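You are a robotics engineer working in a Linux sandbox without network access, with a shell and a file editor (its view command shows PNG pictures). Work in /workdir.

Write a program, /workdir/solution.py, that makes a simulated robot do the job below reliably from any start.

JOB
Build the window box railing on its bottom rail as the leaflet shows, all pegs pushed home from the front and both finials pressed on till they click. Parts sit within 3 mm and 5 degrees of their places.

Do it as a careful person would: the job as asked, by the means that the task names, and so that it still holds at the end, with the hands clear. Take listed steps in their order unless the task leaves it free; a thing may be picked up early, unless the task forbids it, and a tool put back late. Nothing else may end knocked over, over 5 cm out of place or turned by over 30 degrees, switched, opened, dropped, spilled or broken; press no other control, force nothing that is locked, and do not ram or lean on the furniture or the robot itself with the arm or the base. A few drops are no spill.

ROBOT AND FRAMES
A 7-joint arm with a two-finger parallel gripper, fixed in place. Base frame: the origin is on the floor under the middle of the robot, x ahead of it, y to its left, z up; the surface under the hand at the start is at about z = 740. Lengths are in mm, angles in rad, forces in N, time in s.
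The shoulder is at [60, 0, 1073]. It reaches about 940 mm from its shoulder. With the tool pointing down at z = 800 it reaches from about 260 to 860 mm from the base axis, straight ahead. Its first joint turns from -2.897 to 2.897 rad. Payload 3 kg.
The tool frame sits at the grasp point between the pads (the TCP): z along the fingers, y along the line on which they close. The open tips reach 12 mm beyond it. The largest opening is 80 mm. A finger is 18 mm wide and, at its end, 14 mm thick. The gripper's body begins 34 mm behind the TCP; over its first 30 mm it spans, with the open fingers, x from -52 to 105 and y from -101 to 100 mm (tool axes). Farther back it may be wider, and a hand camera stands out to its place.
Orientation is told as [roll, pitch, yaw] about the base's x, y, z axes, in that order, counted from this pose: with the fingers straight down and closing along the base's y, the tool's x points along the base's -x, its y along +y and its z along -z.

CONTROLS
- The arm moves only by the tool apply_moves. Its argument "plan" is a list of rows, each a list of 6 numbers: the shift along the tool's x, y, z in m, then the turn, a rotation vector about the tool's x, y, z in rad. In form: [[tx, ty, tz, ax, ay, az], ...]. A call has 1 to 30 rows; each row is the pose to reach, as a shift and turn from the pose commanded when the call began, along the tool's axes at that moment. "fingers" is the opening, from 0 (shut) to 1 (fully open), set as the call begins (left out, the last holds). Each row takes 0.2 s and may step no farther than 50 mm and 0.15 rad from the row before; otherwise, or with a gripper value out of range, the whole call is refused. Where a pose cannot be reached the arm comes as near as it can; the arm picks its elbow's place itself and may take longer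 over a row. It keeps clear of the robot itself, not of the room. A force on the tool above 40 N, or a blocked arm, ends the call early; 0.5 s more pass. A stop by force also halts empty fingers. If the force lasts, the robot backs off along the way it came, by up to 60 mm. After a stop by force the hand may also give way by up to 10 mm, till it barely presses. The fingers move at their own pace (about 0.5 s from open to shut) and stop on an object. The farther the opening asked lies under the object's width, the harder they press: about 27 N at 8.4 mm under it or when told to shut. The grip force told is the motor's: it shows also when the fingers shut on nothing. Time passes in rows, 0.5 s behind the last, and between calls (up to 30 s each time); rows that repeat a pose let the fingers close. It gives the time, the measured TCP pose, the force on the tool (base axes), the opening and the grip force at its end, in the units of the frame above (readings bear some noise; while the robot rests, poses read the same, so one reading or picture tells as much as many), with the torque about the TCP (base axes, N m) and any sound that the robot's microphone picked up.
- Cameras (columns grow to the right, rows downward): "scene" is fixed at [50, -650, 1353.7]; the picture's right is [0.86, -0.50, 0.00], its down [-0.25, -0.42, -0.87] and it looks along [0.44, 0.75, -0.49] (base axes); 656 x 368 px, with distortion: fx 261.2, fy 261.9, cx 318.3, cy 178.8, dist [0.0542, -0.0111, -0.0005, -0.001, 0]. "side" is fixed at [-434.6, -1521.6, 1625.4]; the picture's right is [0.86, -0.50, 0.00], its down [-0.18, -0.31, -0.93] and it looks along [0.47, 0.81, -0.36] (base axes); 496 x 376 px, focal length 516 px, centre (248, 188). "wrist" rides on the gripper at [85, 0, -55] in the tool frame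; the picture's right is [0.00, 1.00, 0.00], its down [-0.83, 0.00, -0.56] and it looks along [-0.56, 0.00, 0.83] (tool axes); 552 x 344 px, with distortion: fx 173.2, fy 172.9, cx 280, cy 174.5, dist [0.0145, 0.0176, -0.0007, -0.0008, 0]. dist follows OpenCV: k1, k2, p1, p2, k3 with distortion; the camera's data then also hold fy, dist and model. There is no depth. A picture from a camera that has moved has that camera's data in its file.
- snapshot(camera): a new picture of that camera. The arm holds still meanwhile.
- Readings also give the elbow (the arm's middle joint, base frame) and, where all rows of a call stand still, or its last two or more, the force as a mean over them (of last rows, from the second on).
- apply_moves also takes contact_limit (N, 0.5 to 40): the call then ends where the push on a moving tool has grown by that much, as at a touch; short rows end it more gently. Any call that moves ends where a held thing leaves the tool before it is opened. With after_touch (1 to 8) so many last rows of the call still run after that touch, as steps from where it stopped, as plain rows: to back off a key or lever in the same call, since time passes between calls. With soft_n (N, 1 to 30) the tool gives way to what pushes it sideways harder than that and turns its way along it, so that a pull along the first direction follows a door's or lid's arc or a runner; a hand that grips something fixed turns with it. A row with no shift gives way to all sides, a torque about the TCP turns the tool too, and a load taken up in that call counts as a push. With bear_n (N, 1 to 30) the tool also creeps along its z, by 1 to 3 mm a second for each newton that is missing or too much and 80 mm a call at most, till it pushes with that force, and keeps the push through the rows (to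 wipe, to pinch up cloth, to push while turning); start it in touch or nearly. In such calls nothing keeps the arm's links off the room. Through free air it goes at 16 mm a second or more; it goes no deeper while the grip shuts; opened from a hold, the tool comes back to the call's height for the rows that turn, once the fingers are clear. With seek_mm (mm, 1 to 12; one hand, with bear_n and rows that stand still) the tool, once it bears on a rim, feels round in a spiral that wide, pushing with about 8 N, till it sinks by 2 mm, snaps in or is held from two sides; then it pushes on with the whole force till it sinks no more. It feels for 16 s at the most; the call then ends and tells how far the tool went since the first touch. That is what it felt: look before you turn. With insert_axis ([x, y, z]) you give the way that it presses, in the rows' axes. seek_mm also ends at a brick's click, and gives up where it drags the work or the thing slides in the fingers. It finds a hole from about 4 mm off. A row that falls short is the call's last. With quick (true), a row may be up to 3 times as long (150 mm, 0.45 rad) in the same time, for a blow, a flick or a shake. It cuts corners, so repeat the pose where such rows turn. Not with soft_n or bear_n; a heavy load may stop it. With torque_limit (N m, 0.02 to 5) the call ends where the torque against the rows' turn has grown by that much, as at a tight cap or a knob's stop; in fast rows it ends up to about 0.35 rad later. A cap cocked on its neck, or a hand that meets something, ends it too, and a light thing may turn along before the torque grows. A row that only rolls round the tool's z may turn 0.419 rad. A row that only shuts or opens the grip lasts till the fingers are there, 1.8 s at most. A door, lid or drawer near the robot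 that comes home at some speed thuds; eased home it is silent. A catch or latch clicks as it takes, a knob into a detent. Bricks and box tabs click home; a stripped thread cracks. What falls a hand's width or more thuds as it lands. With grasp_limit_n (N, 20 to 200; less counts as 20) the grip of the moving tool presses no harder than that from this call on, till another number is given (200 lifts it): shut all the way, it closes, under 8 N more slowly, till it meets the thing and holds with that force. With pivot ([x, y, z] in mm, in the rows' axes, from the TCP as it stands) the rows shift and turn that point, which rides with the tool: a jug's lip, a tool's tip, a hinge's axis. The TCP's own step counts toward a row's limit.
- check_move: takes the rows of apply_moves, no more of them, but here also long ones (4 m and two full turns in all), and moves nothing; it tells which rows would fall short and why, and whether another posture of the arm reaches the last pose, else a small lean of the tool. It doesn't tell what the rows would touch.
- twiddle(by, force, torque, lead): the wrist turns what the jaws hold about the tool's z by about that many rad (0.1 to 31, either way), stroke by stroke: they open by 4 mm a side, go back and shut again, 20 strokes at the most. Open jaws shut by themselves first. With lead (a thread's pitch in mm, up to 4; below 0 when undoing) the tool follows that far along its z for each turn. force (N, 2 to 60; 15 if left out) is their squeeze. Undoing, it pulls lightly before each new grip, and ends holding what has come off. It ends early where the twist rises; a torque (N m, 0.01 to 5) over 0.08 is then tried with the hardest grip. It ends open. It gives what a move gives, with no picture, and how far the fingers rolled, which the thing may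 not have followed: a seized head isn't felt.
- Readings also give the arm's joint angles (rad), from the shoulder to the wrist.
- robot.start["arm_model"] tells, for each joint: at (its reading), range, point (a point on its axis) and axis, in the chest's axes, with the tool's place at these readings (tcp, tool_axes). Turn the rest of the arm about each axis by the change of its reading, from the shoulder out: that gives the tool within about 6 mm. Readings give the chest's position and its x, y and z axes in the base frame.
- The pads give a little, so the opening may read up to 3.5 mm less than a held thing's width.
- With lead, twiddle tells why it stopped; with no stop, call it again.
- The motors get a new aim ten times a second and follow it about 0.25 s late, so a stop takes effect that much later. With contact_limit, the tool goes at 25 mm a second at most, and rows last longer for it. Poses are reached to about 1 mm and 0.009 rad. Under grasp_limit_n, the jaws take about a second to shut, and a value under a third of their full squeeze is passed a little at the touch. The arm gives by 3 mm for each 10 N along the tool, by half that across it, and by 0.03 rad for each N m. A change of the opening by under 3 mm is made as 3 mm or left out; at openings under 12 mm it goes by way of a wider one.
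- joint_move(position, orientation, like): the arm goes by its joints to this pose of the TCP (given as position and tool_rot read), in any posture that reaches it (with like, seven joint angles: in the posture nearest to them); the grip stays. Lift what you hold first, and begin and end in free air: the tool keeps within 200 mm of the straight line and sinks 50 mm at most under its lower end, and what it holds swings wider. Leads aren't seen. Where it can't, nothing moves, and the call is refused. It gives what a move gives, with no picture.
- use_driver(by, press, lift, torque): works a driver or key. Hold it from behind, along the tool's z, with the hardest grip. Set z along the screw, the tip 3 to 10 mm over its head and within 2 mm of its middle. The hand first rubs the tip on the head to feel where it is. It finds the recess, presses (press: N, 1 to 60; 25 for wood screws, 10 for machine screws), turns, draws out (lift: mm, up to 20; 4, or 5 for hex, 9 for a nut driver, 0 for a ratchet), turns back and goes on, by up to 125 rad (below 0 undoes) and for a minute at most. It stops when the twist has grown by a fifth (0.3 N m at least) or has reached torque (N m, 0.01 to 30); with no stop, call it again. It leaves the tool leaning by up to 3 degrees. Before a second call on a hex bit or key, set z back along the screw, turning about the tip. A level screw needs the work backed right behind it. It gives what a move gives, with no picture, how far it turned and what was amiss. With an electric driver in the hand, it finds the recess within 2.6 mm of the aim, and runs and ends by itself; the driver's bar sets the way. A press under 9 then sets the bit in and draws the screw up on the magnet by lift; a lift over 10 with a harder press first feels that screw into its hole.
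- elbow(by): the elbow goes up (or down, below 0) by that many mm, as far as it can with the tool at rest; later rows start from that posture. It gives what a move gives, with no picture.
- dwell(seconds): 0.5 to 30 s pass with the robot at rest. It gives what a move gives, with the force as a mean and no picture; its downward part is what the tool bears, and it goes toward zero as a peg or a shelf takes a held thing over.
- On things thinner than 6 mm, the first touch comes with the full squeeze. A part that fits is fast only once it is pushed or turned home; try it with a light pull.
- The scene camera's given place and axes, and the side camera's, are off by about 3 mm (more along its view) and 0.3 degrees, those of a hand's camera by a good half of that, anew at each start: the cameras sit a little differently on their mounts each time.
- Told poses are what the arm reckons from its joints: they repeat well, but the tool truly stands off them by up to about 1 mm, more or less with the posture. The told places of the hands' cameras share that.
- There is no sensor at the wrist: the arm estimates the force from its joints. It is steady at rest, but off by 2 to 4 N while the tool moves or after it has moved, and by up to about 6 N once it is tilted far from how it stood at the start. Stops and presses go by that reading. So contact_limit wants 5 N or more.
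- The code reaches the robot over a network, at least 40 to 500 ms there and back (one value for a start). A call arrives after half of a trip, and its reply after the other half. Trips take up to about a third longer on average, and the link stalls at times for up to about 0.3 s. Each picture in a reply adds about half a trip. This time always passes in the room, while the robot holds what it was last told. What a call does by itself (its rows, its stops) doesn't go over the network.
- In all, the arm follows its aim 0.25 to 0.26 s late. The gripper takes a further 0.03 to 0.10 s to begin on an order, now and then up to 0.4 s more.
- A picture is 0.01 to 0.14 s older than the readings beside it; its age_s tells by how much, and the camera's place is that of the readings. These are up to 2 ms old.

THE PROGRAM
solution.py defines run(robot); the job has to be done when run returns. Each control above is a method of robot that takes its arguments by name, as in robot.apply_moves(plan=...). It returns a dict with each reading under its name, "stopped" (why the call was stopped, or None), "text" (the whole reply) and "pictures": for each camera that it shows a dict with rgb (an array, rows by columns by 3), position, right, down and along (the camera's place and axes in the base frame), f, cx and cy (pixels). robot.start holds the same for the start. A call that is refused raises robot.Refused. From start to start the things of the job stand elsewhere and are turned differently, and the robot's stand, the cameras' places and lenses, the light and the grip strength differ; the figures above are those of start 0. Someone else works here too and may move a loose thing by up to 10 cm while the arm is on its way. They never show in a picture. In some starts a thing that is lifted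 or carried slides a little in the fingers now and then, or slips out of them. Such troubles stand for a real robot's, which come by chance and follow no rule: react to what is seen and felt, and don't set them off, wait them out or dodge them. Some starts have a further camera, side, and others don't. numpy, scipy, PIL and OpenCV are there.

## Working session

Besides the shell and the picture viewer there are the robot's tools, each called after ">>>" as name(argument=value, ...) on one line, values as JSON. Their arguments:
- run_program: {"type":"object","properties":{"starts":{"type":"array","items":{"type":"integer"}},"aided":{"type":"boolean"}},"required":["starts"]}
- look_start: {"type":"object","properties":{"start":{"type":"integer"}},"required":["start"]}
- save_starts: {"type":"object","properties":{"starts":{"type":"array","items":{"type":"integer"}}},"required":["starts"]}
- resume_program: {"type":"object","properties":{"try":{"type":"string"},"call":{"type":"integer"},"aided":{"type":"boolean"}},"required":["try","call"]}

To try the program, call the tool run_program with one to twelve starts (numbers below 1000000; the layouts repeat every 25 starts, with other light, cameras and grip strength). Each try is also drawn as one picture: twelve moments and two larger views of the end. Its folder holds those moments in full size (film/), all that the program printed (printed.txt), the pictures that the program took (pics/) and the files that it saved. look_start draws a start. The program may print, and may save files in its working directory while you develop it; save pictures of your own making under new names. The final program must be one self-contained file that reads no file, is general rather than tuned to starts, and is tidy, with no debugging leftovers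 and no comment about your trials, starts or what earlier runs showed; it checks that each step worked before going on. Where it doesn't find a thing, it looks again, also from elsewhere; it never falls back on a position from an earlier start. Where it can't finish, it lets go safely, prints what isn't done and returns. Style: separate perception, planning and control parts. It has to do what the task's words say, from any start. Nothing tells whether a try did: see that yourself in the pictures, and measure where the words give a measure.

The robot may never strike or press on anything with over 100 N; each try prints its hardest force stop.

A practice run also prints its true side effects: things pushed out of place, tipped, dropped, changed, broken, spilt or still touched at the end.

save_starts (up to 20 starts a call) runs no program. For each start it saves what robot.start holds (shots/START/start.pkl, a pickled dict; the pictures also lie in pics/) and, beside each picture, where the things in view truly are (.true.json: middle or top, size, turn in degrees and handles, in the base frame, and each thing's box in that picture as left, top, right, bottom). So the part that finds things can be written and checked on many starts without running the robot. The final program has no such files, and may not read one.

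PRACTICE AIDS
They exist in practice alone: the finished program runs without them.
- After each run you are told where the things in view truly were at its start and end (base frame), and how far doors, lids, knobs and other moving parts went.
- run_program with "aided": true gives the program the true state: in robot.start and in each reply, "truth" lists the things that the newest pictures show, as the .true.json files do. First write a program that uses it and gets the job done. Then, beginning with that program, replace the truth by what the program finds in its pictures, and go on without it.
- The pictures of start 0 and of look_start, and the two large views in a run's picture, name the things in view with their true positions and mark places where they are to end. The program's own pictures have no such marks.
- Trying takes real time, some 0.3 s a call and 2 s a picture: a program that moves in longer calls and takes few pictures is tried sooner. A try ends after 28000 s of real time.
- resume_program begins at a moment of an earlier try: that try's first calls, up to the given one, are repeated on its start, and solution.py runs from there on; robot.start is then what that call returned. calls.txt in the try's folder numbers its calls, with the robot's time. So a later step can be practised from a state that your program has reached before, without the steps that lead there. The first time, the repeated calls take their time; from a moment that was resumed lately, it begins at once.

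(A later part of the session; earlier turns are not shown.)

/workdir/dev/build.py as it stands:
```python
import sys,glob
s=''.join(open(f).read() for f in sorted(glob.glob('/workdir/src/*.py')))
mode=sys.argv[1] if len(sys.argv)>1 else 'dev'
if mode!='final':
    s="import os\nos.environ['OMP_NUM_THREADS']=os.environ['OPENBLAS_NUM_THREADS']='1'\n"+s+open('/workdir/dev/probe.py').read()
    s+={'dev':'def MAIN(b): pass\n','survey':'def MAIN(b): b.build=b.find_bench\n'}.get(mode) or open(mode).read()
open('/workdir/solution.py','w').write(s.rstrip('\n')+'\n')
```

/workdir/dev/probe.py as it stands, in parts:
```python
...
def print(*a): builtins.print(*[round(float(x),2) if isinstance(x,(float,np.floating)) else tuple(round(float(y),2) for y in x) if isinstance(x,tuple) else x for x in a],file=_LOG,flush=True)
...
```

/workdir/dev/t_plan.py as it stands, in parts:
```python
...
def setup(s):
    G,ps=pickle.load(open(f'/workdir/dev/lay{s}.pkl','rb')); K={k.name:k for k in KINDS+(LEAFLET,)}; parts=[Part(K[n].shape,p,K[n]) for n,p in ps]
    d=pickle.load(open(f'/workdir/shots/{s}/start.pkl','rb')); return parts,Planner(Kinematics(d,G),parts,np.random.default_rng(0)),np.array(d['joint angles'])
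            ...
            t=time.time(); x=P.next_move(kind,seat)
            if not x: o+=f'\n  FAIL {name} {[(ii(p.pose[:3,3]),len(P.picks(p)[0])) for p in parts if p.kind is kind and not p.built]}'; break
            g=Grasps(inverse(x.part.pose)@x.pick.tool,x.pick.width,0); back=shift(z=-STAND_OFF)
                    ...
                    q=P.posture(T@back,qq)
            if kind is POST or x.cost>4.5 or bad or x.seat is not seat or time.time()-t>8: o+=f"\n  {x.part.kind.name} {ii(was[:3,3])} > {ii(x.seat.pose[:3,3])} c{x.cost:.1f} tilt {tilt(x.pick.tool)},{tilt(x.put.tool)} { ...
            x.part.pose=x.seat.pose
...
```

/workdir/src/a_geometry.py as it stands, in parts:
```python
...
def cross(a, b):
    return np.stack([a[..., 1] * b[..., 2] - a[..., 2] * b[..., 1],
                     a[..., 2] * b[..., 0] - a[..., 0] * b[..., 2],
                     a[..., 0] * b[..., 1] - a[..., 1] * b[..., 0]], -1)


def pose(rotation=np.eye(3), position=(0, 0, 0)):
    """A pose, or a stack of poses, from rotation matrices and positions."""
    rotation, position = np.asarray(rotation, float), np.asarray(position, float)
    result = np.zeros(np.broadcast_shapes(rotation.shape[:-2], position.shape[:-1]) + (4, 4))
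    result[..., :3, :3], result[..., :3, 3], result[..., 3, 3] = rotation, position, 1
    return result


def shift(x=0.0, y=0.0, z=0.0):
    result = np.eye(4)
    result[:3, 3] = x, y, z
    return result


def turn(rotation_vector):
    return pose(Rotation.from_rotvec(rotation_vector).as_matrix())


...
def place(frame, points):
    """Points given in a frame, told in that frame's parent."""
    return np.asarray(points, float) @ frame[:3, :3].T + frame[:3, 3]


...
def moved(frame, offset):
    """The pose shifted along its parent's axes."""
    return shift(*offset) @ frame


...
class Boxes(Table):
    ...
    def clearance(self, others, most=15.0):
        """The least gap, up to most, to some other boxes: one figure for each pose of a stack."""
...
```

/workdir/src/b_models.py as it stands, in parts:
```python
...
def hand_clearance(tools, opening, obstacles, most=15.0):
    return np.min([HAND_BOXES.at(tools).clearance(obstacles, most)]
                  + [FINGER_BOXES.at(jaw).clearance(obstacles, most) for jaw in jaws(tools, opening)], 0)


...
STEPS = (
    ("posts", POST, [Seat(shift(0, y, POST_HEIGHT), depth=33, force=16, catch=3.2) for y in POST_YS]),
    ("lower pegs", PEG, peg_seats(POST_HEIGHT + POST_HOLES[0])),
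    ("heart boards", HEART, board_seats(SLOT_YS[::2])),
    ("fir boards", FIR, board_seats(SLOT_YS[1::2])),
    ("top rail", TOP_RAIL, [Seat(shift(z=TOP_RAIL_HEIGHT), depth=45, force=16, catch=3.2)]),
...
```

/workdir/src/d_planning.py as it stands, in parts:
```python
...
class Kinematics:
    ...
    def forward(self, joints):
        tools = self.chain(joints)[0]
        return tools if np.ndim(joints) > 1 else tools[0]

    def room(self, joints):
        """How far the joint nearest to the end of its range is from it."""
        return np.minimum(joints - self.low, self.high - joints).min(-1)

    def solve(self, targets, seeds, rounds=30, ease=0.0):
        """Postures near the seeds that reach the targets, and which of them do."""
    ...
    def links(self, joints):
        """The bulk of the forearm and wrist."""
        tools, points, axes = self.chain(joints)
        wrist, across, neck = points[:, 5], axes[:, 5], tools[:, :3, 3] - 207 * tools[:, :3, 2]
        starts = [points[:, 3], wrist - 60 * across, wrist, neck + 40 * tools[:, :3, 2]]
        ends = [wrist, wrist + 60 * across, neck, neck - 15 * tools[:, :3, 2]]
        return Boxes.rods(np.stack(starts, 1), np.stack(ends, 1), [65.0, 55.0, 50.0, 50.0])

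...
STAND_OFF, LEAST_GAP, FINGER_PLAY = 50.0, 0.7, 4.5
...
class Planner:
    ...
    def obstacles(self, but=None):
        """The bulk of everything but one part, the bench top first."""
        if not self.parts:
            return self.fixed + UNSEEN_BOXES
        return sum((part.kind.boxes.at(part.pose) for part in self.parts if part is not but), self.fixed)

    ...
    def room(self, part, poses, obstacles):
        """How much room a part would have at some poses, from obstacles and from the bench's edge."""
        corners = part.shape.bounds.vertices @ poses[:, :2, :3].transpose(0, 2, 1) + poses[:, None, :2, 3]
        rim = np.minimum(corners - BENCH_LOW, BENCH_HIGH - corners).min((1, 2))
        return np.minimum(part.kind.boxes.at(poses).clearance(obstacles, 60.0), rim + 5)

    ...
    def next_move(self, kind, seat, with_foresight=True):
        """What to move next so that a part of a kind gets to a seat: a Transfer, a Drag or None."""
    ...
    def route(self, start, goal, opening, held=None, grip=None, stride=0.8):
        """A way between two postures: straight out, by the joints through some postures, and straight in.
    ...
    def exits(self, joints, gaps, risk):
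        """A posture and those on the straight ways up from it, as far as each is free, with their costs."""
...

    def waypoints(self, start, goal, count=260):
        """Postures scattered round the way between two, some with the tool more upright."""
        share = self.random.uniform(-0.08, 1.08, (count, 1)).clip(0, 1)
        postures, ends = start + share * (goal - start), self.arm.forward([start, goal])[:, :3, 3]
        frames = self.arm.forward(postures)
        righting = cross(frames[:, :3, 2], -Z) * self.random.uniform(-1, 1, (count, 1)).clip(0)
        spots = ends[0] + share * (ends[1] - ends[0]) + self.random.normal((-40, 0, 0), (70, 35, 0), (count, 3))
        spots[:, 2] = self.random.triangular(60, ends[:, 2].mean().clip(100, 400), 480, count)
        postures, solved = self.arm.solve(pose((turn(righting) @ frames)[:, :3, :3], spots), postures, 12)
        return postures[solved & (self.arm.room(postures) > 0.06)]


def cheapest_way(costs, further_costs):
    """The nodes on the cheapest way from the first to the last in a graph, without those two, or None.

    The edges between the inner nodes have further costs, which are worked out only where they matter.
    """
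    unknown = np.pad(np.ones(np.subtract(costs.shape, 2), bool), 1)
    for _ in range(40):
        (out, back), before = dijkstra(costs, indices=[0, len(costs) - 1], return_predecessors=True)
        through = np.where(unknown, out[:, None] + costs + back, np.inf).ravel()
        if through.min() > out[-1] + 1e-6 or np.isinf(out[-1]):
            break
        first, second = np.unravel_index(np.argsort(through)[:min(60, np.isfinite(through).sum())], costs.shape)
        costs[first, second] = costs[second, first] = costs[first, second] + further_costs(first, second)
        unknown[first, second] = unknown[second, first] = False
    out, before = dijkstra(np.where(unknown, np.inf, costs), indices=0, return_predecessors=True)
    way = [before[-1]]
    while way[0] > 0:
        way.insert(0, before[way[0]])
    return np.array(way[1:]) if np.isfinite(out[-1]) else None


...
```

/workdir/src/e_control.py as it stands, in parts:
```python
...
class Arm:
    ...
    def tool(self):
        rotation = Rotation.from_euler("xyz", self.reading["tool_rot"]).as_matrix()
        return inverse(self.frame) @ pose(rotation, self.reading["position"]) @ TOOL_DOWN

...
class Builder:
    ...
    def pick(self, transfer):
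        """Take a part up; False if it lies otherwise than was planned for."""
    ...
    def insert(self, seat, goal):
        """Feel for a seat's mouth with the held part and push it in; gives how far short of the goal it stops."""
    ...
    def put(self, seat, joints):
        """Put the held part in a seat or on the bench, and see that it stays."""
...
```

```bash
cd /workdir/dev; sed -i 's/if not x: o+=/if isinstance(x,Drag): o+=f"\\n  DRAG {x.part.kind.name} {ii(x.part.pose[:3,3])} by {ii(x.stroke)}"; x.part.pose=moved(x.part.pose,x.stroke); continue\n            if not x: o+=/; s/if kind is POST or x.cost>4.5/if x.cost>5.5/' t_plan.py; (python t_plan.py 0 2 3 4 5 > /tmp/a.txt 2>&1 & python t_plan.py 6 7 8 9 10 11 2>&1; wait; cat /tmp/a.txt); cd ..; python dev/build.py dev
```

```text
== 6
  post -233,-359,17 > 0,200,130 c3.0 tilt 10,80 1s BAD ['to', 'carry'] | total 46 route mean/max [0.51 3.25 2.88] [1.17 6.   5.  ]
== 7
  post 102,-351,17 > 207,-325,17 c3.5 tilt 10,10 4s  | total 45 route mean/max [0.48 3.06 3.06] [0.98 5.   5.  ]
== 8
  DRAG finial -47,-209,25 by -25,0,0
  finial -72,-209,25 > -175,-315,24 c0.5 tilt 20,20 9s  | total 54 route mean/max [0.46 3.59 3.18] [0.82 7.   5.  ]
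== 9
  finial -148,-303,16 > -214,-248,24 c1.6 tilt 20,59 5s  | total 42 route mean/max [0.42 3.94 2.94] [0.89 6.   4.  ]
== 10 | total 40 route mean/max [0.45 3.19 3.  ] [1.05 5.   5.  ]
== 11
  post -84,-140,17 > -255,101,17 c3.5 tilt 1,0 2s 
  rough post w49.0 tilt 9
  post -92,-258,30 > -239,-146,17 c0.1 tilt 9,9 3s 
  FAIL upper pegs [] | total 35 route mean/max [0.46 3.71 3.  ] [1.06 6.   5.  ]
== 0 | total 45 route mean/max [0.5  3.56 3.44] [1.06 6.   7.  ]
== 2
  DRAG peg 51,-200,7 by 0,-25,0
  rough peg w31.0 tilt 5
  peg 51,-225,7 > 153,-311,7 c0.6 tilt 5,4 4s  | total 43 route mean/max [0.42 4.   3.24] [ 0.77 10.    5.  ]
== 3
  finial -61,-183,24 > 153,-231,24 c0.5 tilt 20,19 8s  | total 47 route mean/max [0.43 3.82 2.94] [0.85 8.   5.  ]
== 4
  post 49,-253,18 > -234,120,17 c3.3 tilt 0,0 3s  | total 44 route mean/max [0.53 3.41 3.24] [1.42 8.   6.  ]
== 5 | total 39 route mean/max [0.47 3.75 3.38] [0.82 7.   6.  ]
```

```bash
cd /workdir/dev; cat > /tmp/d.py <<'EOF'
import sys; sys.path.insert(0,'/workdir/dev')
from t_plan import *
parts,P,q=setup(6); _,kind,seats=STEPS[0]
x=P.next_move(kind,seats[0]); print(x.part.pose[:3,3],x.pick.joints,x.put.joints,x.lift)
back=shift(z=-STAND_OFF)
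a=P.arm.solve(np.array([x.pick.tool@back,moved(x.pick.tool,x.lift),moved(x.put.tool,x.seat.travel)]),np.array([x.pick.joints]*2+[x.put.joints]),8)[0]
print(q,a,P.arm.low,P.arm.high,sep='\n')
ob=P.obstacles(x.part)
print(P.arm.links(a).clearance(ob),hand_clearance(P.arm.forward(a),40,ob,25),P.arm.points[0])
ex,c=P.exits(a[0],lambda f,m:hand_clearance(f,40,ob,m),lambda s:1+0*s[:,0])
print(P.arm.forward(ex)[:,:3,3].round().tolist(),P.arm.links(ex).clearance(ob),hand_clearance(P.arm.forward(ex),40,ob,25))
w=P.waypoints(q,a[0]); print(len(w)); 
for k in range(4): print(P.route(q,a[0],40) is not None)
EOF
python /tmp/d.py
```

```text
[-233.06 -359.4    17.33] [ 0.39  0.36 -0.53  2.79  2.51  0.13 -1.76] [ 0.96  0.37 -0.13  2.21 -2.12  1.02 -0.45] [ 0.  0. 40.]
[ 1.01 -0.33  0.02  2.57  0.01  0.9   1.02]
[[ 0.4   0.11 -0.55  2.85  2.45 -0.06 -1.76]
 [ 0.35  0.17 -0.51  2.83  2.41 -0.03 -1.72]
 [ 0.96  0.26 -0.14  2.23 -2.09  0.98 -0.54]]
[-2.86 -1.73 -2.86  0.1  -2.86 -0.58 -3.65]
[2.86 1.73 2.86 3.04 2.86 3.12 2.08]
[15. 15. 15.] [25 25 25] [-505.4  -184.35  334.13]
[[-290.0, -298.0, 71.0], [-290.0, -298.0, 95.0], [-290.0, -298.0, 127.0], [-290.0, -298.0, 159.0], [-291.0, -297.0, 95.0], [-293.0, -295.0, 143.0], [-291.0, -296.0, 95.0], [-294.0, -294.0, 143.0], [-306.0, -298.0, 88.0], [-273.0, -298.0, 88.0], [-292.0, -296.0, 95.0], [-297.0, -291.0, 143.0]] [15. 15. 15. 15. 15. 15. 15. 15. 15. 15. 15. 15.] [25 25 25 25 25 23 25 21 11 25 25 18]
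86
False
False
False
False
```

```bash
cd /workdir && python - <<'EOF'
p='src/d_planning.py'; s=open(p).read()
old=s[s.index('    def waypoints'):s.index('def cheapest_way')]
s=s.replace(old,'''    def waypoints(self, start, goal):
        """Postures scattered round the way between two: some by their joints, most by the tool's place."""
        count = 160 + int(50 * abs(goal - start).max())
        share = self.random.uniform(-0.08, 1.08, (count, 1)).clip(0, 1)
        postures, ends = start + share * (goal - start), self.arm.forward([start, goal])[:, :3, 3]
        frames = self.arm.forward(postures)
        righting = cross(frames[:, :3, 2], -Z) * self.random.uniform(-1, 1, (count, 1)).clip(0)
        spots = ends[0] + share * (ends[1] - ends[0]) + self.random.normal((-40, 0, 0), (70, 35, 0), (count, 3))
        spots[:, 2] = self.random.triangular(60, ends[:, 2].mean().clip(100, 400), 480, count)
        placed, _ = self.arm.solve(pose((turn(righting) @ frames)[:, :3, :3], spots), postures, 12)
        raised = postures[::2] + self.random.normal((0, -0.3, 0, -0.15, 0, 0, 0), 0.18, postures[::2].shape)
        postures = np.concatenate([placed, raised])
        return postures[self.arm.room(postures) > 0.06]


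''')
open(p,'w').write(s)
EOF
python /tmp/d.py | tail -5; cd dev; V=1 python t_plan.py 6 | head -3; cd ..;  python dev/build.py dev
```

```text
235
True
True
True
True
post -283,-304,62 | ['-266,-304,79', '-241,-279,95', '-90,-138,236', '-109,6,128', '-102,-32,113', '-143,139,178', '-108,148,238', '-27,200,262'] | -5,200,251 0.5 5
post -76,-60,71 | ['-78,-59,143', '-117,-103,152', '-114,-130,180', '-125,-174,177', '-83,-200,181'] | -14,-200,160 0.4 5
peg -86,-392,68 | ['-86,-392,68', '-173,-197,105', '-96,169,117'] | -82,196,52 0.4 6
```

>>> run_program(starts=[12,13,14,15,16,17,18,19], aided=true)

```text
start 12: the program ran to its end; ended at 841 s after 594 calls; force stops 0; side effects: none; picture: runs/010_start12/film.png
truly, at the start (base frame, mm): heart board middle [415.0, 485.0, 824.0], turned -90.0 degrees; fir board middle [415.0, 555.0, 824.0], turned -90.0 degrees; heart board middle [475.0, 555.0, 824.0], turned -90.0 degrees; fir board middle [475.0, 485.0, 824.0], turned -90.0 degrees; heart board middle [595.0, 485.0, 824.0], turned -90.0 degrees; fir board middle [535.0, 485.0, 824.0], turned -90.0 degrees; heart board middle [535.0, 555.0, 824.0], turned -90.0 degrees; railing post middle [344.0, -23.0, 757.0], turned 21.0 degrees; peg middle [483.0, -46.0, 747.0], turned -129.0 degrees; peg middle [502.0, -132.0, 760.0], turned -87.0 degrees; railing post middle [453.0, -116.0, 773.0], turned 99.0 degrees; peg middle [502.0, -168.0, 760.0], turned -90.0 degrees; peg middle [502.0, -204.0, 760.0], turned -90.0 degrees; top rail middle [410.0, 185.0, 767.0], turned -90.0 degrees; finial middle [476.0, -13.0, 764.0], turned -74.0 degrees; finial middle [435.0, -157.0, 764.0], turned -98.0 degrees
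truly, at the end (base frame, mm): heart board middle [565.0, 32.0, 858.0], turned -90.0 degrees; fir board middle [565.0, 185.0, 858.0], turned -90.0 degrees; heart board middle [565.0, 134.0, 858.0], turned -90.0 degrees; fir board middle [565.0, 83.0, 858.0], turned -90.0 degrees; heart board middle [565.0, 236.0, 858.0], turned -90.0 degrees; fir board middle [565.0, 287.0, 858.0], turned -90.0 degrees; heart board middle [565.0, 338.0, 858.0], turned 90.0 degrees; railing post middle [565.0, -15.0, 870.0], turned -90.0 degrees; peg middle [555.0, -15.0, 784.0], turned -90.0 degrees; peg middle [556.0, -15.0, 939.0], turned -90.0 degrees; railing post middle [565.0, 385.0, 870.0], turned -90.0 degrees; peg middle [555.0, 386.0, 939.0], turned -90.0 degrees; peg middle [555.0, 385.0, 784.0], turned -89.0 degrees; top rail middle [565.0, 185.0, 941.0], turned -90.0 degrees; finial middle [565.0, 385.0, 980.0], turned -58.0 degrees; finial middle [565.0, -15.0, 980.0], turned -17.0 degrees

start 13: the program ran to its end; ended at 782 s after 496 calls; force stops 0; side effects: none; picture: runs/010_start13/film.png
truly, at the start (base frame, mm): heart board middle [127.0, 601.0, 824.0], turned -45.0 degrees; fir board middle [78.0, 651.0, 824.0], turned -45.0 degrees; heart board middle [120.0, 693.0, 824.0], turned -45.0 degrees; fir board middle [169.0, 644.0, 824.0], turned -45.0 degrees; heart board middle [254.0, 728.0, 824.0], turned -45.0 degrees; fir board middle [212.0, 686.0, 824.0], turned -45.0 degrees; heart board middle [162.0, 735.0, 824.0], turned -45.0 degrees; railing post middle [551.0, 274.0, 840.0], turned 69.0 degrees; peg middle [572.0, 222.0, 749.0], turned -89.0 degrees; peg middle [625.0, 227.0, 760.0], turned -45.0 degrees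; railing post middle [471.0, 135.0, 757.0], turned 98.0 degrees; peg middle [651.0, 201.0, 760.0], turned -45.0 degrees; peg middle [676.0, 176.0, 760.0], turned -45.0 degrees; top rail middle [336.0, 386.0, 767.0], turned -45.0 degrees; finial middle [548.0, 173.0, 764.0], turned -45.0 degrees; finial middle [575.0, 69.0, 764.0], turned -45.0 degrees
truly, at the end (base frame, mm): heart board middle [554.0, 387.0, 858.0], turned -45.0 degrees; fir board middle [373.0, 567.0, 858.0], turned -45.0 degrees; heart board middle [482.0, 459.0, 858.0], turned -45.0 degrees; fir board middle [518.0, 423.0, 858.0], turned -45.0 degrees; heart board middle [337.0, 604.0, 858.0], turned -45.0 degrees; fir board middle [445.0, 495.0, 858.0], turned -45.0 degrees; heart board middle [409.0, 531.0, 858.0], turned -45.0 degrees; railing post middle [304.0, 637.0, 870.0], turned 135.0 degrees; peg middle [580.0, 347.0, 939.0], turned -45.0 degrees; peg middle [297.0, 630.0, 940.0], turned -45.0 degrees; railing post middle [587.0, 354.0, 870.0], turned 135.0 degrees; peg middle [580.0, 347.0, 784.0], turned -45.0 degrees; peg middle [297.0, 630.0, 784.0], turned -45.0 degrees; top rail middle [446.0, 495.0, 941.0], turned -45.0 degrees; finial middle [587.0, 354.0, 980.0], turned -32.0 degrees; finial middle [304.0, 636.0, 980.0], turned 31.0 degrees

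start 14: the program ran to its end; ended at 871 s after 579 calls; force stops 0; side effects: none; picture: runs/010_start14/film.png
truly, at the start (base frame, mm): heart board middle [365.0, 535.0, 824.0], turned -90.0 degrees; fir board middle [365.0, 605.0, 824.0], turned -90.0 degrees; heart board middle [425.0, 605.0, 824.0], turned -90.0 degrees; fir board middle [425.0, 535.0, 824.0], turned -90.0 degrees; heart board middle [545.0, 535.0, 824.0], turned -90.0 degrees; fir board middle [485.0, 535.0, 824.0], turned -90.0 degrees; heart board middle [485.0, 605.0, 824.0], turned -90.0 degrees; railing post middle [266.0, -55.0, 757.0], turned 164.0 degrees; peg middle [428.0, -43.0, 757.0], turned -92.0 degrees; peg middle [452.0, -82.0, 760.0], turned -90.0 degrees; railing post middle [398.0, -47.0, 781.0], turned -91.0 degrees; peg middle [452.0, -118.0, 760.0], turned -90.0 degrees; peg middle [452.0, -154.0, 760.0], turned -90.0 degrees; top rail middle [360.0, 235.0, 767.0], turned -90.0 degrees; finial middle [329.0, -51.0, 756.0], turned -159.0 degrees; finial middle [354.0, -136.0, 764.0], turned -68.0 degrees
truly, at the end (base frame, mm): heart board middle [515.0, 82.0, 858.0], turned -90.0 degrees; fir board middle [515.0, 235.0, 858.0], turned -90.0 degrees; heart board middle [515.0, 184.0, 858.0], turned -90.0 degrees; fir board middle [515.0, 133.0, 858.0], turned -90.0 degrees; heart board middle [515.0, 388.0, 858.0], turned 90.0 degrees; fir board middle [515.0, 337.0, 858.0], turned -90.0 degrees; heart board middle [515.0, 286.0, 858.0], turned -90.0 degrees; railing post middle [515.0, 35.0, 869.0], turned 90.0 degrees; peg middle [506.0, 35.0, 939.0], turned -90.0 degrees; peg middle [505.0, 35.0, 784.0], turned -90.0 degrees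; railing post middle [515.0, 435.0, 869.0], turned 90.0 degrees; peg middle [506.0, 434.0, 939.0], turned -90.0 degrees; peg middle [505.0, 435.0, 784.0], turned -89.0 degrees; top rail middle [515.0, 235.0, 941.0], turned -90.0 degrees; finial middle [515.0, 35.0, 980.0], turned -151.0 degrees; finial middle [515.0, 435.0, 980.0], turned -44.0 degrees
truly, parts that move: cordless screwdriver chuck turns from 0 (shut) to 360 (open) degrees: -0 at the start, -0 to -0 on the way, -0 at the end

start 15: the program ran to its end; ended at 873 s after 521 calls; force stops 0; side effects: none; picture: runs/010_start15/film.png
truly, at the start (base frame, mm): heart board middle [465.0, 585.0, 824.0], turned -90.0 degrees; fir board middle [465.0, 655.0, 824.0], turned -90.0 degrees; heart board middle [525.0, 655.0, 824.0], turned -90.0 degrees; fir board middle [525.0, 585.0, 824.0], turned -90.0 degrees; heart board middle [645.0, 585.0, 824.0], turned -90.0 degrees; fir board middle [585.0, 585.0, 824.0], turned -90.0 degrees; heart board middle [585.0, 655.0, 824.0], turned -90.0 degrees; railing post middle [799.0, -12.0, 757.0], turned -171.0 degrees; peg middle [552.0, 4.0, 760.0], turned -90.0 degrees; peg middle [552.0, -32.0, 760.0], turned -90.0 degrees; railing post middle [397.0, 2.0, 757.0], turned -17.0 degrees; peg middle [552.0, -68.0, 760.0], turned -90.0 degrees; peg middle [552.0, -104.0, 760.0], turned -90.0 degrees; top rail middle [457.0, 294.0, 767.0], turned -90.0 degrees; finial middle [561.0, 73.0, 764.0], turned -85.0 degrees; finial middle [479.0, -83.0, 764.0], turned -82.0 degrees
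truly, at the end (base frame, mm): heart board middle [615.0, 132.0, 858.0], turned -90.0 degrees; fir board middle [615.0, 285.0, 858.0], turned -90.0 degrees; heart board middle [615.0, 234.0, 858.0], turned -90.0 degrees; fir board middle [615.0, 183.0, 858.0], turned -90.0 degrees; heart board middle [615.0, 438.0, 858.0], turned -90.0 degrees; fir board middle [615.0, 387.0, 858.0], turned -90.0 degrees; heart board middle [615.0, 336.0, 858.0], turned -90.0 degrees; railing post middle [615.0, 85.0, 869.0], turned 90.0 degrees; peg middle [605.0, 85.0, 784.0], turned -89.0 degrees; peg middle [605.0, 484.0, 939.0], turned -90.0 degrees; railing post middle [615.0, 485.0, 869.0], turned 90.0 degrees; peg middle [606.0, 84.0, 939.0], turned -90.0 degrees; peg middle [605.0, 485.0, 784.0], turned -89.0 degrees; top rail middle [615.0, 284.0, 941.0], turned -90.0 degrees; finial middle [615.0, 85.0, 980.0], turned -23.0 degrees; finial middle [615.0, 485.0, 980.0], turned -31.0 degrees

start 16: the program ran to its end; ended at 1021 s after 573 calls; force stops 1, the hardest at 42 N; side effects: none; picture: runs/010_start16/film.png
truly, at the start (base frame, mm): heart board middle [92.0, 707.0, 824.0], turned -45.0 degrees; fir board middle [42.0, 757.0, 824.0], turned -45.0 degrees; heart board middle [85.0, 799.0, 824.0], turned -45.0 degrees; fir board middle [134.0, 750.0, 824.0], turned -45.0 degrees; heart board middle [219.0, 834.0, 824.0], turned -45.0 degrees; fir board middle [176.0, 792.0, 824.0], turned -45.0 degrees; heart board middle [127.0, 842.0, 824.0], turned -45.0 degrees; railing post middle [739.0, 424.0, 757.0], turned 39.0 degrees; peg middle [564.0, 358.0, 760.0], turned -45.0 degrees; peg middle [590.0, 333.0, 760.0], turned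 -45.0 degrees; railing post middle [647.0, 529.0, 840.0], turned 53.0 degrees; peg middle [615.0, 307.0, 760.0], turned -45.0 degrees; peg middle [641.0, 282.0, 760.0], turned -45.0 degrees; top rail middle [312.0, 497.0, 767.0], turned 148.0 degrees; finial middle [512.0, 314.0, 764.0], turned -28.0 degrees; finial middle [563.0, 212.0, 764.0], turned -32.0 degrees
truly, at the end (base frame, mm): heart board middle [518.0, 493.0, 858.0], turned -45.0 degrees; fir board middle [410.0, 601.0, 858.0], turned -45.0 degrees; heart board middle [446.0, 565.0, 858.0], turned -45.0 degrees; fir board middle [482.0, 529.0, 858.0], turned -45.0 degrees; heart board middle [301.0, 710.0, 858.0], turned -45.0 degrees; fir board middle [338.0, 673.0, 858.0], turned -45.0 degrees; heart board middle [374.0, 637.0, 858.0], turned 135.0 degrees; railing post middle [552.0, 460.0, 869.0], turned 135.0 degrees; peg middle [544.0, 453.0, 784.0], turned -45.0 degrees; peg middle [262.0, 735.0, 939.0], turned -45.0 degrees; railing post middle [269.0, 743.0, 869.0], turned 135.0 degrees; peg middle [545.0, 453.0, 939.0], turned -45.0 degrees; peg middle [262.0, 735.0, 784.0], turned -44.0 degrees; top rail middle [410.0, 602.0, 941.0], turned 135.0 degrees; finial middle [269.0, 743.0, 980.0], turned 16.0 degrees; finial middle [552.0, 460.0, 980.0], turned -13.0 degrees

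start 17: the program ran to its end; ended at 175 s after 104 calls; force stops 0; side effects: none; picture: runs/010_start17/film.png
truly, at the start (base frame, mm): heart board middle [601.0, 85.0, 824.0], turned -135.0 degrees; fir board middle [651.0, 134.0, 824.0], turned -135.0 degrees; heart board middle [693.0, 92.0, 824.0], turned -135.0 degrees; fir board middle [643.0, 42.0, 824.0], turned -135.0 degrees; heart board middle [728.0, -42.0, 824.0], turned -135.0 degrees; fir board middle [686.0, 0.0, 824.0], turned -135.0 degrees; heart board middle [735.0, 49.0, 824.0], turned -135.0 degrees; railing post middle [392.0, -539.0, 757.0], turned -174.0 degrees; peg middle [252.0, -388.0, 760.0], turned -135.0 degrees; peg middle [227.0, -413.0, 760.0], turned -135.0 degrees; railing post middle [462.0, -326.0, 841.0], turned -10.0 degrees; peg middle [201.0, -439.0, 760.0], turned -135.0 degrees; peg middle [176.0, -464.0, 760.0], turned -135.0 degrees; top rail middle [385.0, -124.0, 767.0], turned -135.0 degrees; finial middle [171.0, -327.0, 764.0], turned -144.0 degrees; finial middle [106.0, -308.0, 764.0], turned -152.0 degrees
truly, at the end (base frame, mm): heart board middle [601.0, 85.0, 824.0], turned -135.0 degrees; fir board middle [651.0, 134.0, 824.0], turned -135.0 degrees; heart board middle [693.0, 92.0, 824.0], turned -135.0 degrees; fir board middle [643.0, 42.0, 824.0], turned -135.0 degrees; heart board middle [728.0, -42.0, 824.0], turned -135.0 degrees; fir board middle [686.0, 0.0, 824.0], turned -135.0 degrees; heart board middle [735.0, 49.0, 824.0], turned -135.0 degrees; railing post middle [353.0, -375.0, 870.0], turned 45.0 degrees; peg middle [252.0, -388.0, 760.0], turned -135.0 degrees; peg middle [227.0, -413.0, 760.0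], turned -135.0 degrees; railing post middle [636.0, -92.0, 869.0], turned 45.0 degrees; peg middle [201.0, -439.0, 760.0], turned -135.0 degrees; peg middle [176.0, -464.0, 760.0], turned -135.0 degrees; top rail middle [385.0, -124.0, 767.0], turned -135.0 degrees; finial middle [171.0, -327.0, 764.0], turned -144.0 degrees; finial middle [106.0, -308.0, 764.0], turned -152.0 degrees

start 18: the program ran to its end; ended at 759 s after 462 calls; force stops 0; side effects: none; picture: runs/010_start18/film.png
truly, at the start (base frame, mm): heart board middle [57.0, 672.0, 824.0], turned -45.0 degrees; fir board middle [7.0, 721.0, 824.0], turned -45.0 degrees; heart board middle [49.0, 764.0, 824.0], turned -45.0 degrees; fir board middle [99.0, 714.0, 824.0], turned -45.0 degrees; heart board middle [184.0, 799.0, 824.0], turned -45.0 degrees; fir board middle [141.0, 757.0, 824.0], turned -45.0 degrees; heart board middle [92.0, 806.0, 824.0], turned -45.0 degrees; railing post middle [394.0, 597.0, 840.0], turned -40.0 degrees; peg middle [529.0, 323.0, 760.0], turned -45.0 degrees; peg middle [555.0, 297.0, 760.0], turned -45.0 degrees; railing post middle [586.0, 219.0, 771.0], turned -135.0 degrees; peg middle [580.0, 272.0, 760.0], turned -47.0 degrees; peg middle [540.0, 246.0, 749.0], turned -92.0 degrees; top rail middle [265.0, 456.0, 767.0], turned -45.0 degrees; finial middle [363.0, 262.0, 764.0], turned -76.0 degrees; finial middle [516.0, 178.0, 764.0], turned -48.0 degrees
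truly, at the end (base frame, mm): heart board middle [483.0, 457.0, 858.0], turned -45.0 degrees; fir board middle [375.0, 565.0, 858.0], turned -45.0 degrees; heart board middle [411.0, 529.0, 858.0], turned -45.0 degrees; fir board middle [447.0, 493.0, 858.0], turned -45.0 degrees; heart board middle [266.0, 674.0, 858.0], turned -45.0 degrees; fir board middle [303.0, 637.0, 858.0], turned -45.0 degrees; heart board middle [339.0, 601.0, 858.0], turned -45.0 degrees; railing post middle [234.0, 707.0, 869.0], turned -45.0 degrees; peg middle [226.0, 700.0, 785.0], turned -43.0 degrees; peg middle [509.0, 417.0, 784.0], turned -44.0 degrees; railing post middle [516.0, 424.0, 869.0], turned -45.0 degrees; peg middle [227.0, 699.0, 939.0], turned -45.0 degrees; peg middle [510.0, 418.0, 939.0], turned -45.0 degrees; top rail middle [375.0, 566.0, 941.0], turned -45.0 degrees; finial middle [516.0, 424.0, 980.0], turned -81.0 degrees; finial middle [234.0, 707.0, 980.0], turned 46.0 degrees

start 19: the program ran to its end; ended at 1609 s after 1000 calls; force stops 1, the hardest at 40 N; side effects: none; picture: runs/010_start19/film.png
truly, at the start (base frame, mm): heart board middle [-14.0, 601.0, 824.0], turned -45.0 degrees; fir board middle [-64.0, 651.0, 824.0], turned -45.0 degrees; heart board middle [-21.0, 693.0, 824.0], turned -45.0 degrees; fir board middle [28.0, 643.0, 824.0], turned -45.0 degrees; heart board middle [113.0, 728.0, 824.0], turned -45.0 degrees; fir board middle [71.0, 686.0, 824.0], turned -45.0 degrees; heart board middle [21.0, 735.0, 824.0], turned -45.0 degrees; railing post middle [261.0, 165.0, 757.0], turned -114.0 degrees; peg middle [459.0, 252.0, 760.0], turned -45.0 degrees; peg middle [484.0, 227.0, 760.0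], turned -45.0 degrees; railing post middle [610.0, 388.0, 757.0], turned 12.0 degrees; peg middle [509.0, 201.0, 760.0], turned -45.0 degrees; peg middle [535.0, 176.0, 760.0], turned -45.0 degrees; top rail middle [194.0, 385.0, 767.0], turned -45.0 degrees; finial middle [416.0, 320.0, 764.0], turned -62.0 degrees; finial middle [437.0, 67.0, 764.0], turned -55.0 degrees
truly, at the end (base frame, mm): heart board middle [-14.0, 601.0, 824.0], turned -45.0 degrees; fir board middle [-64.0, 651.0, 824.0], turned -45.0 degrees; heart board middle [-21.0, 693.0, 824.0], turned -45.0 degrees; fir board middle [28.0, 643.0, 824.0], turned -45.0 degrees; heart board middle [113.0, 728.0, 824.0], turned -45.0 degrees; fir board middle [71.0, 686.0, 824.0], turned -45.0 degrees; heart board middle [21.0, 735.0, 824.0], turned -45.0 degrees; railing post middle [445.0, 354.0, 869.0], turned -47.0 degrees; peg middle [405.0, 320.0, 753.0], turned -12.0 degrees; peg middle [456.0, 285.0, 747.0], turned 107.0 degrees; railing post middle [163.0, 636.0, 869.0], turned -45.0 degrees; peg middle [418.0, 291.0, 747.0], turned 95.0 degrees; peg middle [156.0, 630.0, 784.0], turned -45.0 degrees; top rail middle [188.0, 379.0, 767.0], turned -45.0 degrees; finial middle [423.0, 321.0, 764.0], turned -54.0 degrees; finial middle [437.0, 67.0, 764.0], turned -55.0 degrees
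```

```bash
cd /workdir; ls runs/010_start17 | grep -v '^s0'; cat > dev/lg.sh <<'EOF'
#!/bin/bash
# brief log: only notable lines
for r in "$@"; do echo "== $r"; grep -v '^  ' /workdir/runs/$r/log.txt | awk '/^move/{m=$0; next} {if(m!=""){print m; m=""} print}' | cut -c1-${W:-170} | sed 's/^UPDATE.*missing/UPDATE missing/' ; done
EOF
chmod +x dev/lg.sh; tail -22 runs/010_start17/log.txt | cut -c1-200; dev/lg.sh 010_start{12,13,14,15,16,18}
```

```text
calls.txt
film
film.png
lay.pkl
log.txt
pics
printed.txt
solution.py
move Transfer peg [-62, -389, 21] [-10, 200, 45] 2.08 t 164.8
  # 101 apply 171.9 {'plan': 1, 'fingers': 0.3} [ -56.1 -200.1  133.3] F [ 2. -1.  4.] w 23.9   
  # 102 apply 173.4 {'plan': 1} [ -67.7 -200.   153.4] F [3. 2. 4.] w 23.9   
  # 103 joint_move REFUSED it found no way there; nothing moved
SETBACK a move was refused: it found no way there; nothing moved # 103
  # 104 apply 175.0 {'plan': 2} [ -67.9 -200.   175. ] F [2. 2. 3.] w 23.9   {'out of reach, approached as far as the arm can': "row 1 (row 1: the arm would meet the robot's body; short by 7.0 mm and 
SETBACK the arm was stopped: None # 104
SETBACK there is no free way for the arm # 104
SETBACK there is no free way for the arm # 104
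SETBACK there is no free way for the arm # 104
SETBACK there is no free way for the arm # 104
SETBACK there is no free way for the arm # 104
SETBACK there is no free way for the arm # 104
SETBACK there is no free way for the arm # 104
SETBACK there is no free way for the arm # 104
SETBACK there is no free way for the arm # 104
SETBACK the camera cannot get a view # 104
Giving up: the camera cannot get a view.
SETBACK there is no free way for the arm # 104
SETBACK the camera cannot get a view # 104
Not done: lower pegs (2 not in place), heart boards (4 not in place), fir boards (3 not in place), top rail (1 not in place), upper pegs (2 not in place), finials (2 not in place)
END 259 cpu 58 t 175.0
== 010_start12
bench 0.81 [-0.679 -0.631  1.642 -0.    -0.    -0.007]
UPDATE [('leaf', [182, -10, 0]), ('hear', [-150, 300, 84]), ('fir ', [-150, 370, 84]), ('fir ', [-90, 300, 84]), ('hear', [-90, 370, 84]), ('fir ', [-30, 300, 84]), ('hea
move Transfer post [-112, -301, 33] [0, 200, 130] 3.22 t 34.6
GRIP SHIFT [-2.8 -0.4  0.4  0.  -1.2 -0.1] 0.95 0.65 4374
move Transfer post [-221, -208, 17] [0, -200, 130] 1.66 t 101.7
CONFIRM post False [0. 0. 0. 0. 0. 0.] 0.12 0.56 2209
SETBACK the post is not where it was # 66
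UPDATE [('hear', [-150, 300, 84]), ('fir ', [-150, 370, 84]), ('fir ', [-90, 300, 84]), ('hear', [-90, 370, 84]), ('fir ', [-30, 300, 83]), ('hear', [-30, 371, 83]), ('he
move Transfer finial [-89, -198, 24] [-218, -310, 24] 0.79 t 259.0
CONFIRM finial False [0. 0. 0. 0. 0. 0.] -0.91 0.13 1293
CONFIRM finial True [-7.6 15.  -0.4 -0.5 -7.1 -1.3] 0.97 0.65 1540
move Transfer heart board [-30, 371, 83] [0, 51, 118] 0.45 t 412.1
SETBACK the part has slipped out # 281
UPDATE [('fir ', [-150, 370, 84]), ('fir ', [-90, 300, 84]), ('fir ', [-30, 300, 83]), ('hear', [30, 300, 83]), ('top ', [-155, 0, 27]), ('fini', [-235, -308, 23]), ('peg
move Transfer fir board [-30, 300, 83] [0, 102, 118] 0.49 t 581.4
INSERTED 2.0 calls 13
move Transfer finial [-235, -308, 23] [0, 200, 240] 0.73 t 741.8
GRIP SHIFT [-0.8  0.2 -0.   0.2  4.2  0.1] 1.00 0.85 3555
INSERTED 0.0 calls 10
move Transfer finial [-198, -262, 16] [0, -200, 240] 1.78 t 792.2
CONFIRM finial True [ 0.7 -1.4 -3.7  1.2  1.3  0.1] 0.98 0.75 1741
CONFIRM fir board True [-0.1 -0.2 -3.1 -0.6 -0.4 -0.9] 0.96 0.92 3130
inspected [('hea', -2.1, 0.6, 3.9), ('hea', -2.0, 0.3, 2.9), ('hea', -1.6, 0.6, 1.9), ('hea', -2.3, 0.3, 1.1), ('fir', -1.5, 0.9, 0.5), ('fir', -2.1, 0.7, 0.3), ('fir', -
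The railing is built.
END 782 cpu 126 t 841.0
== 010_start13
bench 0.8 [ 0.689 -1.004 -0.408 -0.002  0.006 -0.   ]
UPDATE [('leaf', [179, -57, 0]), ('hear', [-150, 300, 84]), ('fir ', [-150, 371, 84]), ('fir ', [-90, 300, 84]), ('hear', [-90, 370, 84]), ('fir ', [-30, 300, 84]), ('hea
move Transfer fir board [-150, 371, 84] [0, 0, 118] 0.42 t 423.8
SETBACK the part has slipped out # 263
UPDATE [('fir ', [-30, 300, 83]), ('top ', [-155, 0, 27]), ('fini', [-155, -300, 24]), ('fini', [-210, -393, 24]), ('peg', [-62, -317, 21]), ('peg', [-103, -283, 9]), ('l
move Transfer finial [-206, -284, 22] [0, -200, 240] 0.24 t 736.1
CONFIRM finial True [ 1.1  1.  -2.5 -1.2  0.7  0.2] 1.00 0.77 1995
inspected [('hea', -1.9, 0.8, 1.3), ('hea', -1.4, 0.5, 1.8), ('hea', -2.1, 0.8, 0.5), ('fir', -1.7, 1.0, 0.2), ('fir', -1.5, 0.7, 0.1), ('fir', -1.4, 0.7, 0.4)] 16
The railing is built.
END 729 cpu 115 t 781.4
== 010_start14
bench 0.75 [-0.019 -1.077 -1.547 -0.004  0.001  0.001]
UPDATE [('leaf', [182, -5, 0]), ('hear', [-150, 300, 84]), ('fir ', [-150, 370, 84]), ('fir ', [-90, 300, 84]), ('hear', [-90, 370, 84]), ('fir ', [-30, 300, 84]), ('hear
UPDATE [('hear', [-150, 301, 83]), ('fir ', [-150, 370, 84]), ('fir ', [-90, 300, 84]), ('hear', [-90, 371, 84]), ('fir ', [-30, 300, 84]), ('hear', [-30, 371, 84]), ('he
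move Transfer fir board [-90, 300, 84] [0, -102, 118] 0.49 t 471.9
INSERTED 0.72 calls 11
move Transfer fir board [-30, 300, 84] [0, 102, 118] 0.49 t 542.1
INSERTED 1.5 calls 12
move NoneType
SETBACK no peg can be brought in # 427
UPDATE missing []
move Transfer finial [-161, -371, 24] [0, 200, 240] 0.54 t 755.1
GRIP SHIFT [ 0.1 -0.6  0.5  0.1  5.   0.1] 0.96 0.90 3703
CONFIRM finial True [-0.5 -0.7 -2.7 -2.6  1.1 -0.2] 0.99 0.72 1116
move Transfer finial [-187, -288, 15] [0, -200, 240] 1.85 t 807.2
inspected [('pos', 0.1, 1.3, 0.5), ('hea', -1.9, 0.7, 2.6), ('hea', -1.7, 0.8, 2.0), ('hea', -1.4, 0.8, 2.0), ('hea', -1.3, 0.5, 1.3), ('fir', -1.8, 0.4, 0.7), ('fir', -1
The railing is built.
END 790 cpu 134 t 870.8
== 010_start15
bench 0.83 [ 0.526 -0.225 -0.052 -0.     0.001 -0.002]
UPDATE [('leaf', [195, 72, 0]), ('hear', [-150, 300, 84]), ('fir ', [-150, 370, 84]), ('fir ', [-90, 300, 84]), ('hear', [-90, 370, 84]), ('fir ', [-30, 300, 84]), ('hear
move Transfer finial [-136, -368, 24] [0, 200, 240] 0.36 t 694.5
INSERTED 0.51 calls 10
CONFIRM finial True [ 0.2 -0.5 -2.8  2.4 -2.1  0. ] 1.00 0.87 1157
move Transfer finial [-206, -299, 25] [0, -200, 240] 0.6 t 750.5
CONFIRM finial False [0. 0. 0. 0. 0. 0.] -2.20 0.01 1602
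SETBACK the finial is not where it was # 444
UPDATE missing []
move Transfer finial [-152, -297, 24] [0, -200, 240] 0.28 t 807.4
inspected [('pos', 1.3, 0.5, 0.3), ('hea', -1.6, 0.2, 0.5)] 16
The railing is built.
END 750 cpu 114 t 872.5
== 010_start16
bench 0.81 [-0.236  0.73   2.396  0.005  0.001 -0.001]
UPDATE [('leaf', [170, 53, 0]), ('hear', [-150, 299, 84]), ('fir ', [-150, 369, 84]), ('fir ', [-90, 300, 84]), ('hear', [-90, 370, 84]), ('fir ', [-30, 300, 84]), ('hear
move Transfer heart board [30, 300, 84] [30, 370, 84] 2.08 t 45.7
CONFIRM heart board True [-0.  -0.   2.5  0.6  0.6 -1.4] 0.91 0.61 1094
move Transfer heart board [30, 370, 87] [-90, 370, 84] 2.81 t 498.7
CONFIRM heart board True [-3.  -0.  -2.4 -0.6 -1.5  0.6] 0.89 0.80 7462
move Transfer heart board [-89, 370, 84] [0, 153, 118] 0.43 t 536.7
CONFIRM heart board False [0. 0. 0. 0. 0. 0.] -0.24 0.32 1058
SETBACK the heart board is not where it was # 294
UPDATE [('fir ', [-90, 300, 83]), ('fir ', [-30, 300, 83]), ('top ', [-163, 0, 27]), ('fini', [-131, -275, 24]), ('fini', [-167, -383, 24]), ('peg', [-63, -317, 21]), ('p
move Transfer finial [-131, -275, 24] [0, 200, 240] 0.32 t 893.7
INSERTED 0.26 calls 10
move Transfer finial [-167, -383, 24] [0, -200, 240] 0.23 t 953.8
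inspected [('peg', 0.3, 1.3, 2.1), ('hea', -1.6, 1.1, 3.1), ('hea', -2.0, 0.6, 3.3), ('hea', -2.1, 0.4, 1.1), ('fir', -1.4, 0.7, 0.4), ('fir', -1.6, 0.6, 0.3), ('fir', -1
The railing is built.
END 840 cpu 120 t 1020.0
== 010_start18
bench 0.83 [-0.134 -2.025 -1.184 -0.003  0.     0.001]
UPDATE [('leaf', [191, 10, 0]), ('hear', [-150, 300, 84]), ('fir ', [-150, 370, 84]), ('fir ', [-90, 300, 84]), ('hear', [-90, 370, 84]), ('fir ', [-30, 300, 84]), ('hear
move Transfer heart board [29, 299, 84] [0, 153, 118] 0.91 t 364.3
INSERTED 0.53 calls 10
move Transfer fir board [-90, 300, 84] [0, -102, 118] 0.46 t 412.6
CONFIRM fir board True [-1.7  3.3 -2.1  2.2 -1.6 -0.3] 0.99 0.86 966
move Transfer finial [-223, -207, 24] [0, -200, 240] 0.28 t 699.4
CONFIRM finial True [-0.3  0.1 -2.5  0.2 -0.5  0.4] 1.00 0.88 1181
CONFIRM fir board True [ 2.  -3.4 -0.1 -2.1  1.5  0.1] 0.88 0.94 5691
inspected [('hea', -1.4, 0.8, 2.8), ('hea', -1.5, 0.4, 0.8), ('fir', -1.3, 0.3, 0.3), ('fir', -1.2, 0.4, 0.2), ('fir', -1.3, 0.3, 0.3), ('top', 1.3, 0.6, 0.8), ('peg', -1
The railing is built.
END 659 cpu 85 t 758.8
```

```bash
cd /workdir; grep -v '^  #' runs/010_start19/log.txt | cut -c1-230 | sed 's/(.hear.*(.fir [^)]*)//' | head -90
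```

```text
bench 0.76 [ 1.183  1.572  1.389 -0.    -0.    -0.   ]
UPDATE [('leaf', [178, 37, 0]), , ('hear', [-30, 371, 84]), ('hear', [30, 299, 83]), ('top ', [-155,
move Transfer post [140, -292, 17] [0, 200, 130] 1.47 t 40.2
  confirm post True [-0.1  0.4  0.5  0.2  0.1 -0.6] 1.00 0.92 10352
  grip [ 0.  0.  0. -0.  0.  0.] 0.97 0.77 17038
  grip [0. 0. 0. 0. 0. 0.] 0.90 0.25 17202
  inserted 0.75 calls 4
  confirm post True [-1.   1.7 -0.6  0.9  0.1  0.3] 0.94 0.76 9582
move Transfer post [-264, -203, 17] [0, -200, 130] 1.57 t 110.3
SETBACK a move was refused: it found no way there; nothing moved # 61
SETBACK a move was refused: it found no way there; nothing moved # 62
SETBACK a move was refused: it found no way there; nothing moved # 64
SETBACK a move was refused: it found no way there; nothing moved # 65
SETBACK there is no free way for the arm # 65
UPDATE [, ('hear', [-30, 370, 84]), ('hear', [30, 300, 83]), ('top ', [-155, 0, 27]), ('post', [-264
move Transfer post [-264, -203, 17] [0, -200, 130] 1.63 t 171.7
SETBACK a move was refused: it found no way there; nothing moved # 106
SETBACK a move was refused: it found no way there; nothing moved # 107
  confirm post True [-0.6  0.8 -1.  -0.1 -0.3  0.2] 0.50 0.82 4984
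SETBACK the arm was stopped: None # 113
SETBACK the arm was stopped: None # 114
UPDATE [, ('hear', [-30, 370, 84]), ('hear', [30, 299, 83]), ('top ', [-155, 0, 27]), ('post', [-264
move Transfer post [-264, -203, 17] [0, -200, 130] 2.5 t 232.5
  confirm post True [-1.5 -0.  -1.8 -0.1  0.5  0.6] 0.77 0.74 1375
  grip [-0. -0.  0.  0.  0. -0.] 0.58 0.22 2448
GRIP SHIFT [-0.2  0.1 -0.4 -0.   2.8 -0. ] 0.91 0.65 2690
  grip [-0.  0.  0. -0.  0. -0.] 0.89 0.52 2723
INSERTED 8.13 calls 49
  confirm post True [-0.9  0.7 -1.9  0.7  0.3  0.9] 0.70 0.61 1410
  confirm post True [ 0.2 -0.5  1.1 -0.5 -0.5 -0.3] 0.98 0.80 1781
  pressed (1.19, 0.67, 0.01) True
move Transfer peg [-63, -389, 20] [-10, 200, 45] 2.22 t 356.6
  confirm peg True [ 0.9  0.4  0.3  0.2 -0.   0.4] 1.00 0.91 1075
  grip [ 0.  0.  0. -0.  0.  0.] 0.74 0.69 2011
  grip [ 0.  0.  0. -0.  0.  0.] 0.80 0.71 2034
  inserted 0.0 calls 2
  confirm peg True [ 0.1  0.2 -0.8 -0.1 -1.7  0.9] 0.99 0.91 691
  confirm peg True [ 0.1  0.2 -0.5 -0.1  2.7 -0.9] 1.00 0.86 551
  pressed (-0.15, 1.36, 0.02) True
move Drag finial [-45, -203, 25] [-25, 0, 0] 10.54 t 414.1
CONFIRM finial False [0. 0. 0. 0. 0. 0.] 0.00 0.00 0
CONFIRM finial True [ 13.  -20.1 -18.1   1.2   2.1   1.7] 0.96 0.66 1112
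move Transfer peg [-62, -353, 21] [-10, -200, 45] 1.93 t 456.7
  confirm peg True [-0.2  0.4 -0.7 -0.   0.6  0.7] 1.00 0.94 579
  grip [-0. -0.  0. -0. -0.  0.] 1.00 0.57 805
GRIP SHIFT [ 0.7  0.   0.4 -0.  -9.5 -0.1] 1.00 0.91 989
SETBACK the arm was stopped: the held thing left the tool; the commanded pose is now the measured one # 305
UPDATE [, ('hear', [-30, 371, 83]), ('hear', [30, 300, 83]), ('top ', [-155, 0, 27]), ('fini', [-45,
move Transfer peg [-62, -317, 21] [-10, -200, 45] 2.04 t 537.3
  confirm peg True [-0.5 -0.1 -0.9 -0.1  1.3  0.5] 1.00 0.92 588
  grip [-0.  0. -0.  0.  0. -0.] 1.00 0.55 815
GRIP SHIFT [ 0.7  0.1  0.5 -0.  -9.1 -0. ] 1.00 0.86 996
SETBACK the peg cannot be put in with this grip # 356
SETBACK a move was refused: it found no way there; nothing moved # 359
SETBACK a move was refused: it found no way there; nothing moved # 361
  confirm peg True [ 0.7 -0.8  0.3 -0.1  0.8  1. ] 1.00 0.95 661
move Transfer peg [-63, -281, 21] [-10, -200, 45] 1.33 t 586.3
  confirm peg True [ 0.8  0.6 -0.8  0.   0.3  0.3] 1.00 0.85 1087
  grip [0. 0. 0. 0. 0. 0.] 0.77 0.64 2115
GRIP SHIFT [-1.1 -0.3  1.6 -0.  12.9  0.1] 0.85 0.70 2011
SETBACK the peg cannot be put in with this grip # 384
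  confirm peg True [-1.4  1.  -0.2 -0.   0.1 -0.3] 1.00 0.87 1098
move Transfer peg [-186, -305, 7] [-10, -200, 45] 2.32 t 633.8
  confirm peg True [ 0.3 -0.  -0.2 -0.1  0.1  0.1] 1.00 0.94 586
  grip [-0.  0.  0.  0.  0. -0.] 1.00 0.76 799
GRIP SHIFT [  0.9  -0.3   1.    0.  -10.3   0. ] 1.00 0.91 979
GRIP SHIFT [ 0.2  0.2 -0.2  0.  -5.5  0. ] 1.00 0.89 1087
GRIP SHIFT [ 0.4 -0.   0.7  0.  -6.1  0.1] 1.00 0.91 1196
SETBACK the peg cannot be put in with this grip # 421
  confirm peg True [-1.9 -0.9 -1.4 -0.1 -0.4  1.2] 1.00 0.91 753
move Transfer peg [-200, -288, 6] [-10, -200, 45] 3.56 t 694.8
  confirm peg True [-0.3  0.   0.3 -0.   0.4  0.1] 1.00 0.89 1092
  grip [ 0. -0.  0. -0. -0.  0.] 0.98 0.68 2060
  grip [ 0. -0.  0. -0. -0. -0.] 0.66 0.39 2030
INSERTED 8.17 calls 19
CONFIRM peg False [0. 0. 0. 0. 0. 0.] -0.95 0.14 836
CONFIRM peg False [0. 0. 0. 0. 0. 0.] -0.22 0.30 545
SETBACK the peg is not where it should be # 492
UPDATE [, ('hear', [-30, 371, 83]), ('hear', [30, 300, 83]), ('top ', [-155, 0, 27]), ('fini', [-44,
move Transfer top rail [-155, 0, 27] [-164, 0, 27] 0.17 t 829.0
  confirm top rail True [ 0.3 -0.  -0.2  0.3  0.1  0. ] 0.87 0.90 21829
  grip [-0. -0. -0. -0. -0. -0.] 0.77 0.07 37788
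  confirm top rail True [1.2 0.  0.  0.3 0.3 0.1] 0.94 0.94 21780
move Transfer peg [-64, -187, 7] [-210, -294, 7] 5.02 t 874.2
  confirm peg True [ 0.4 -0.5 -0.5  0.1 -0.1  0.4] 0.99 0.87 726
  grip [ 0.  0.  0.  0. -0. -0.] 0.93 0.72 499
  confirm peg True [ 0.  -0.7  0.   0.1  0.7  0.2] 1.00 0.89 755
move Transfer peg [-209, -294, 6] [-10, -200, 45] 3.02 t 921.6
  confirm peg True [-0.6  0.6  0.   0.  -0.3 -0.1] 1.00 0.97 1042
  grip [ 0. -0.  0. -0. -0.  0.] 0.98 0.81 1986
```

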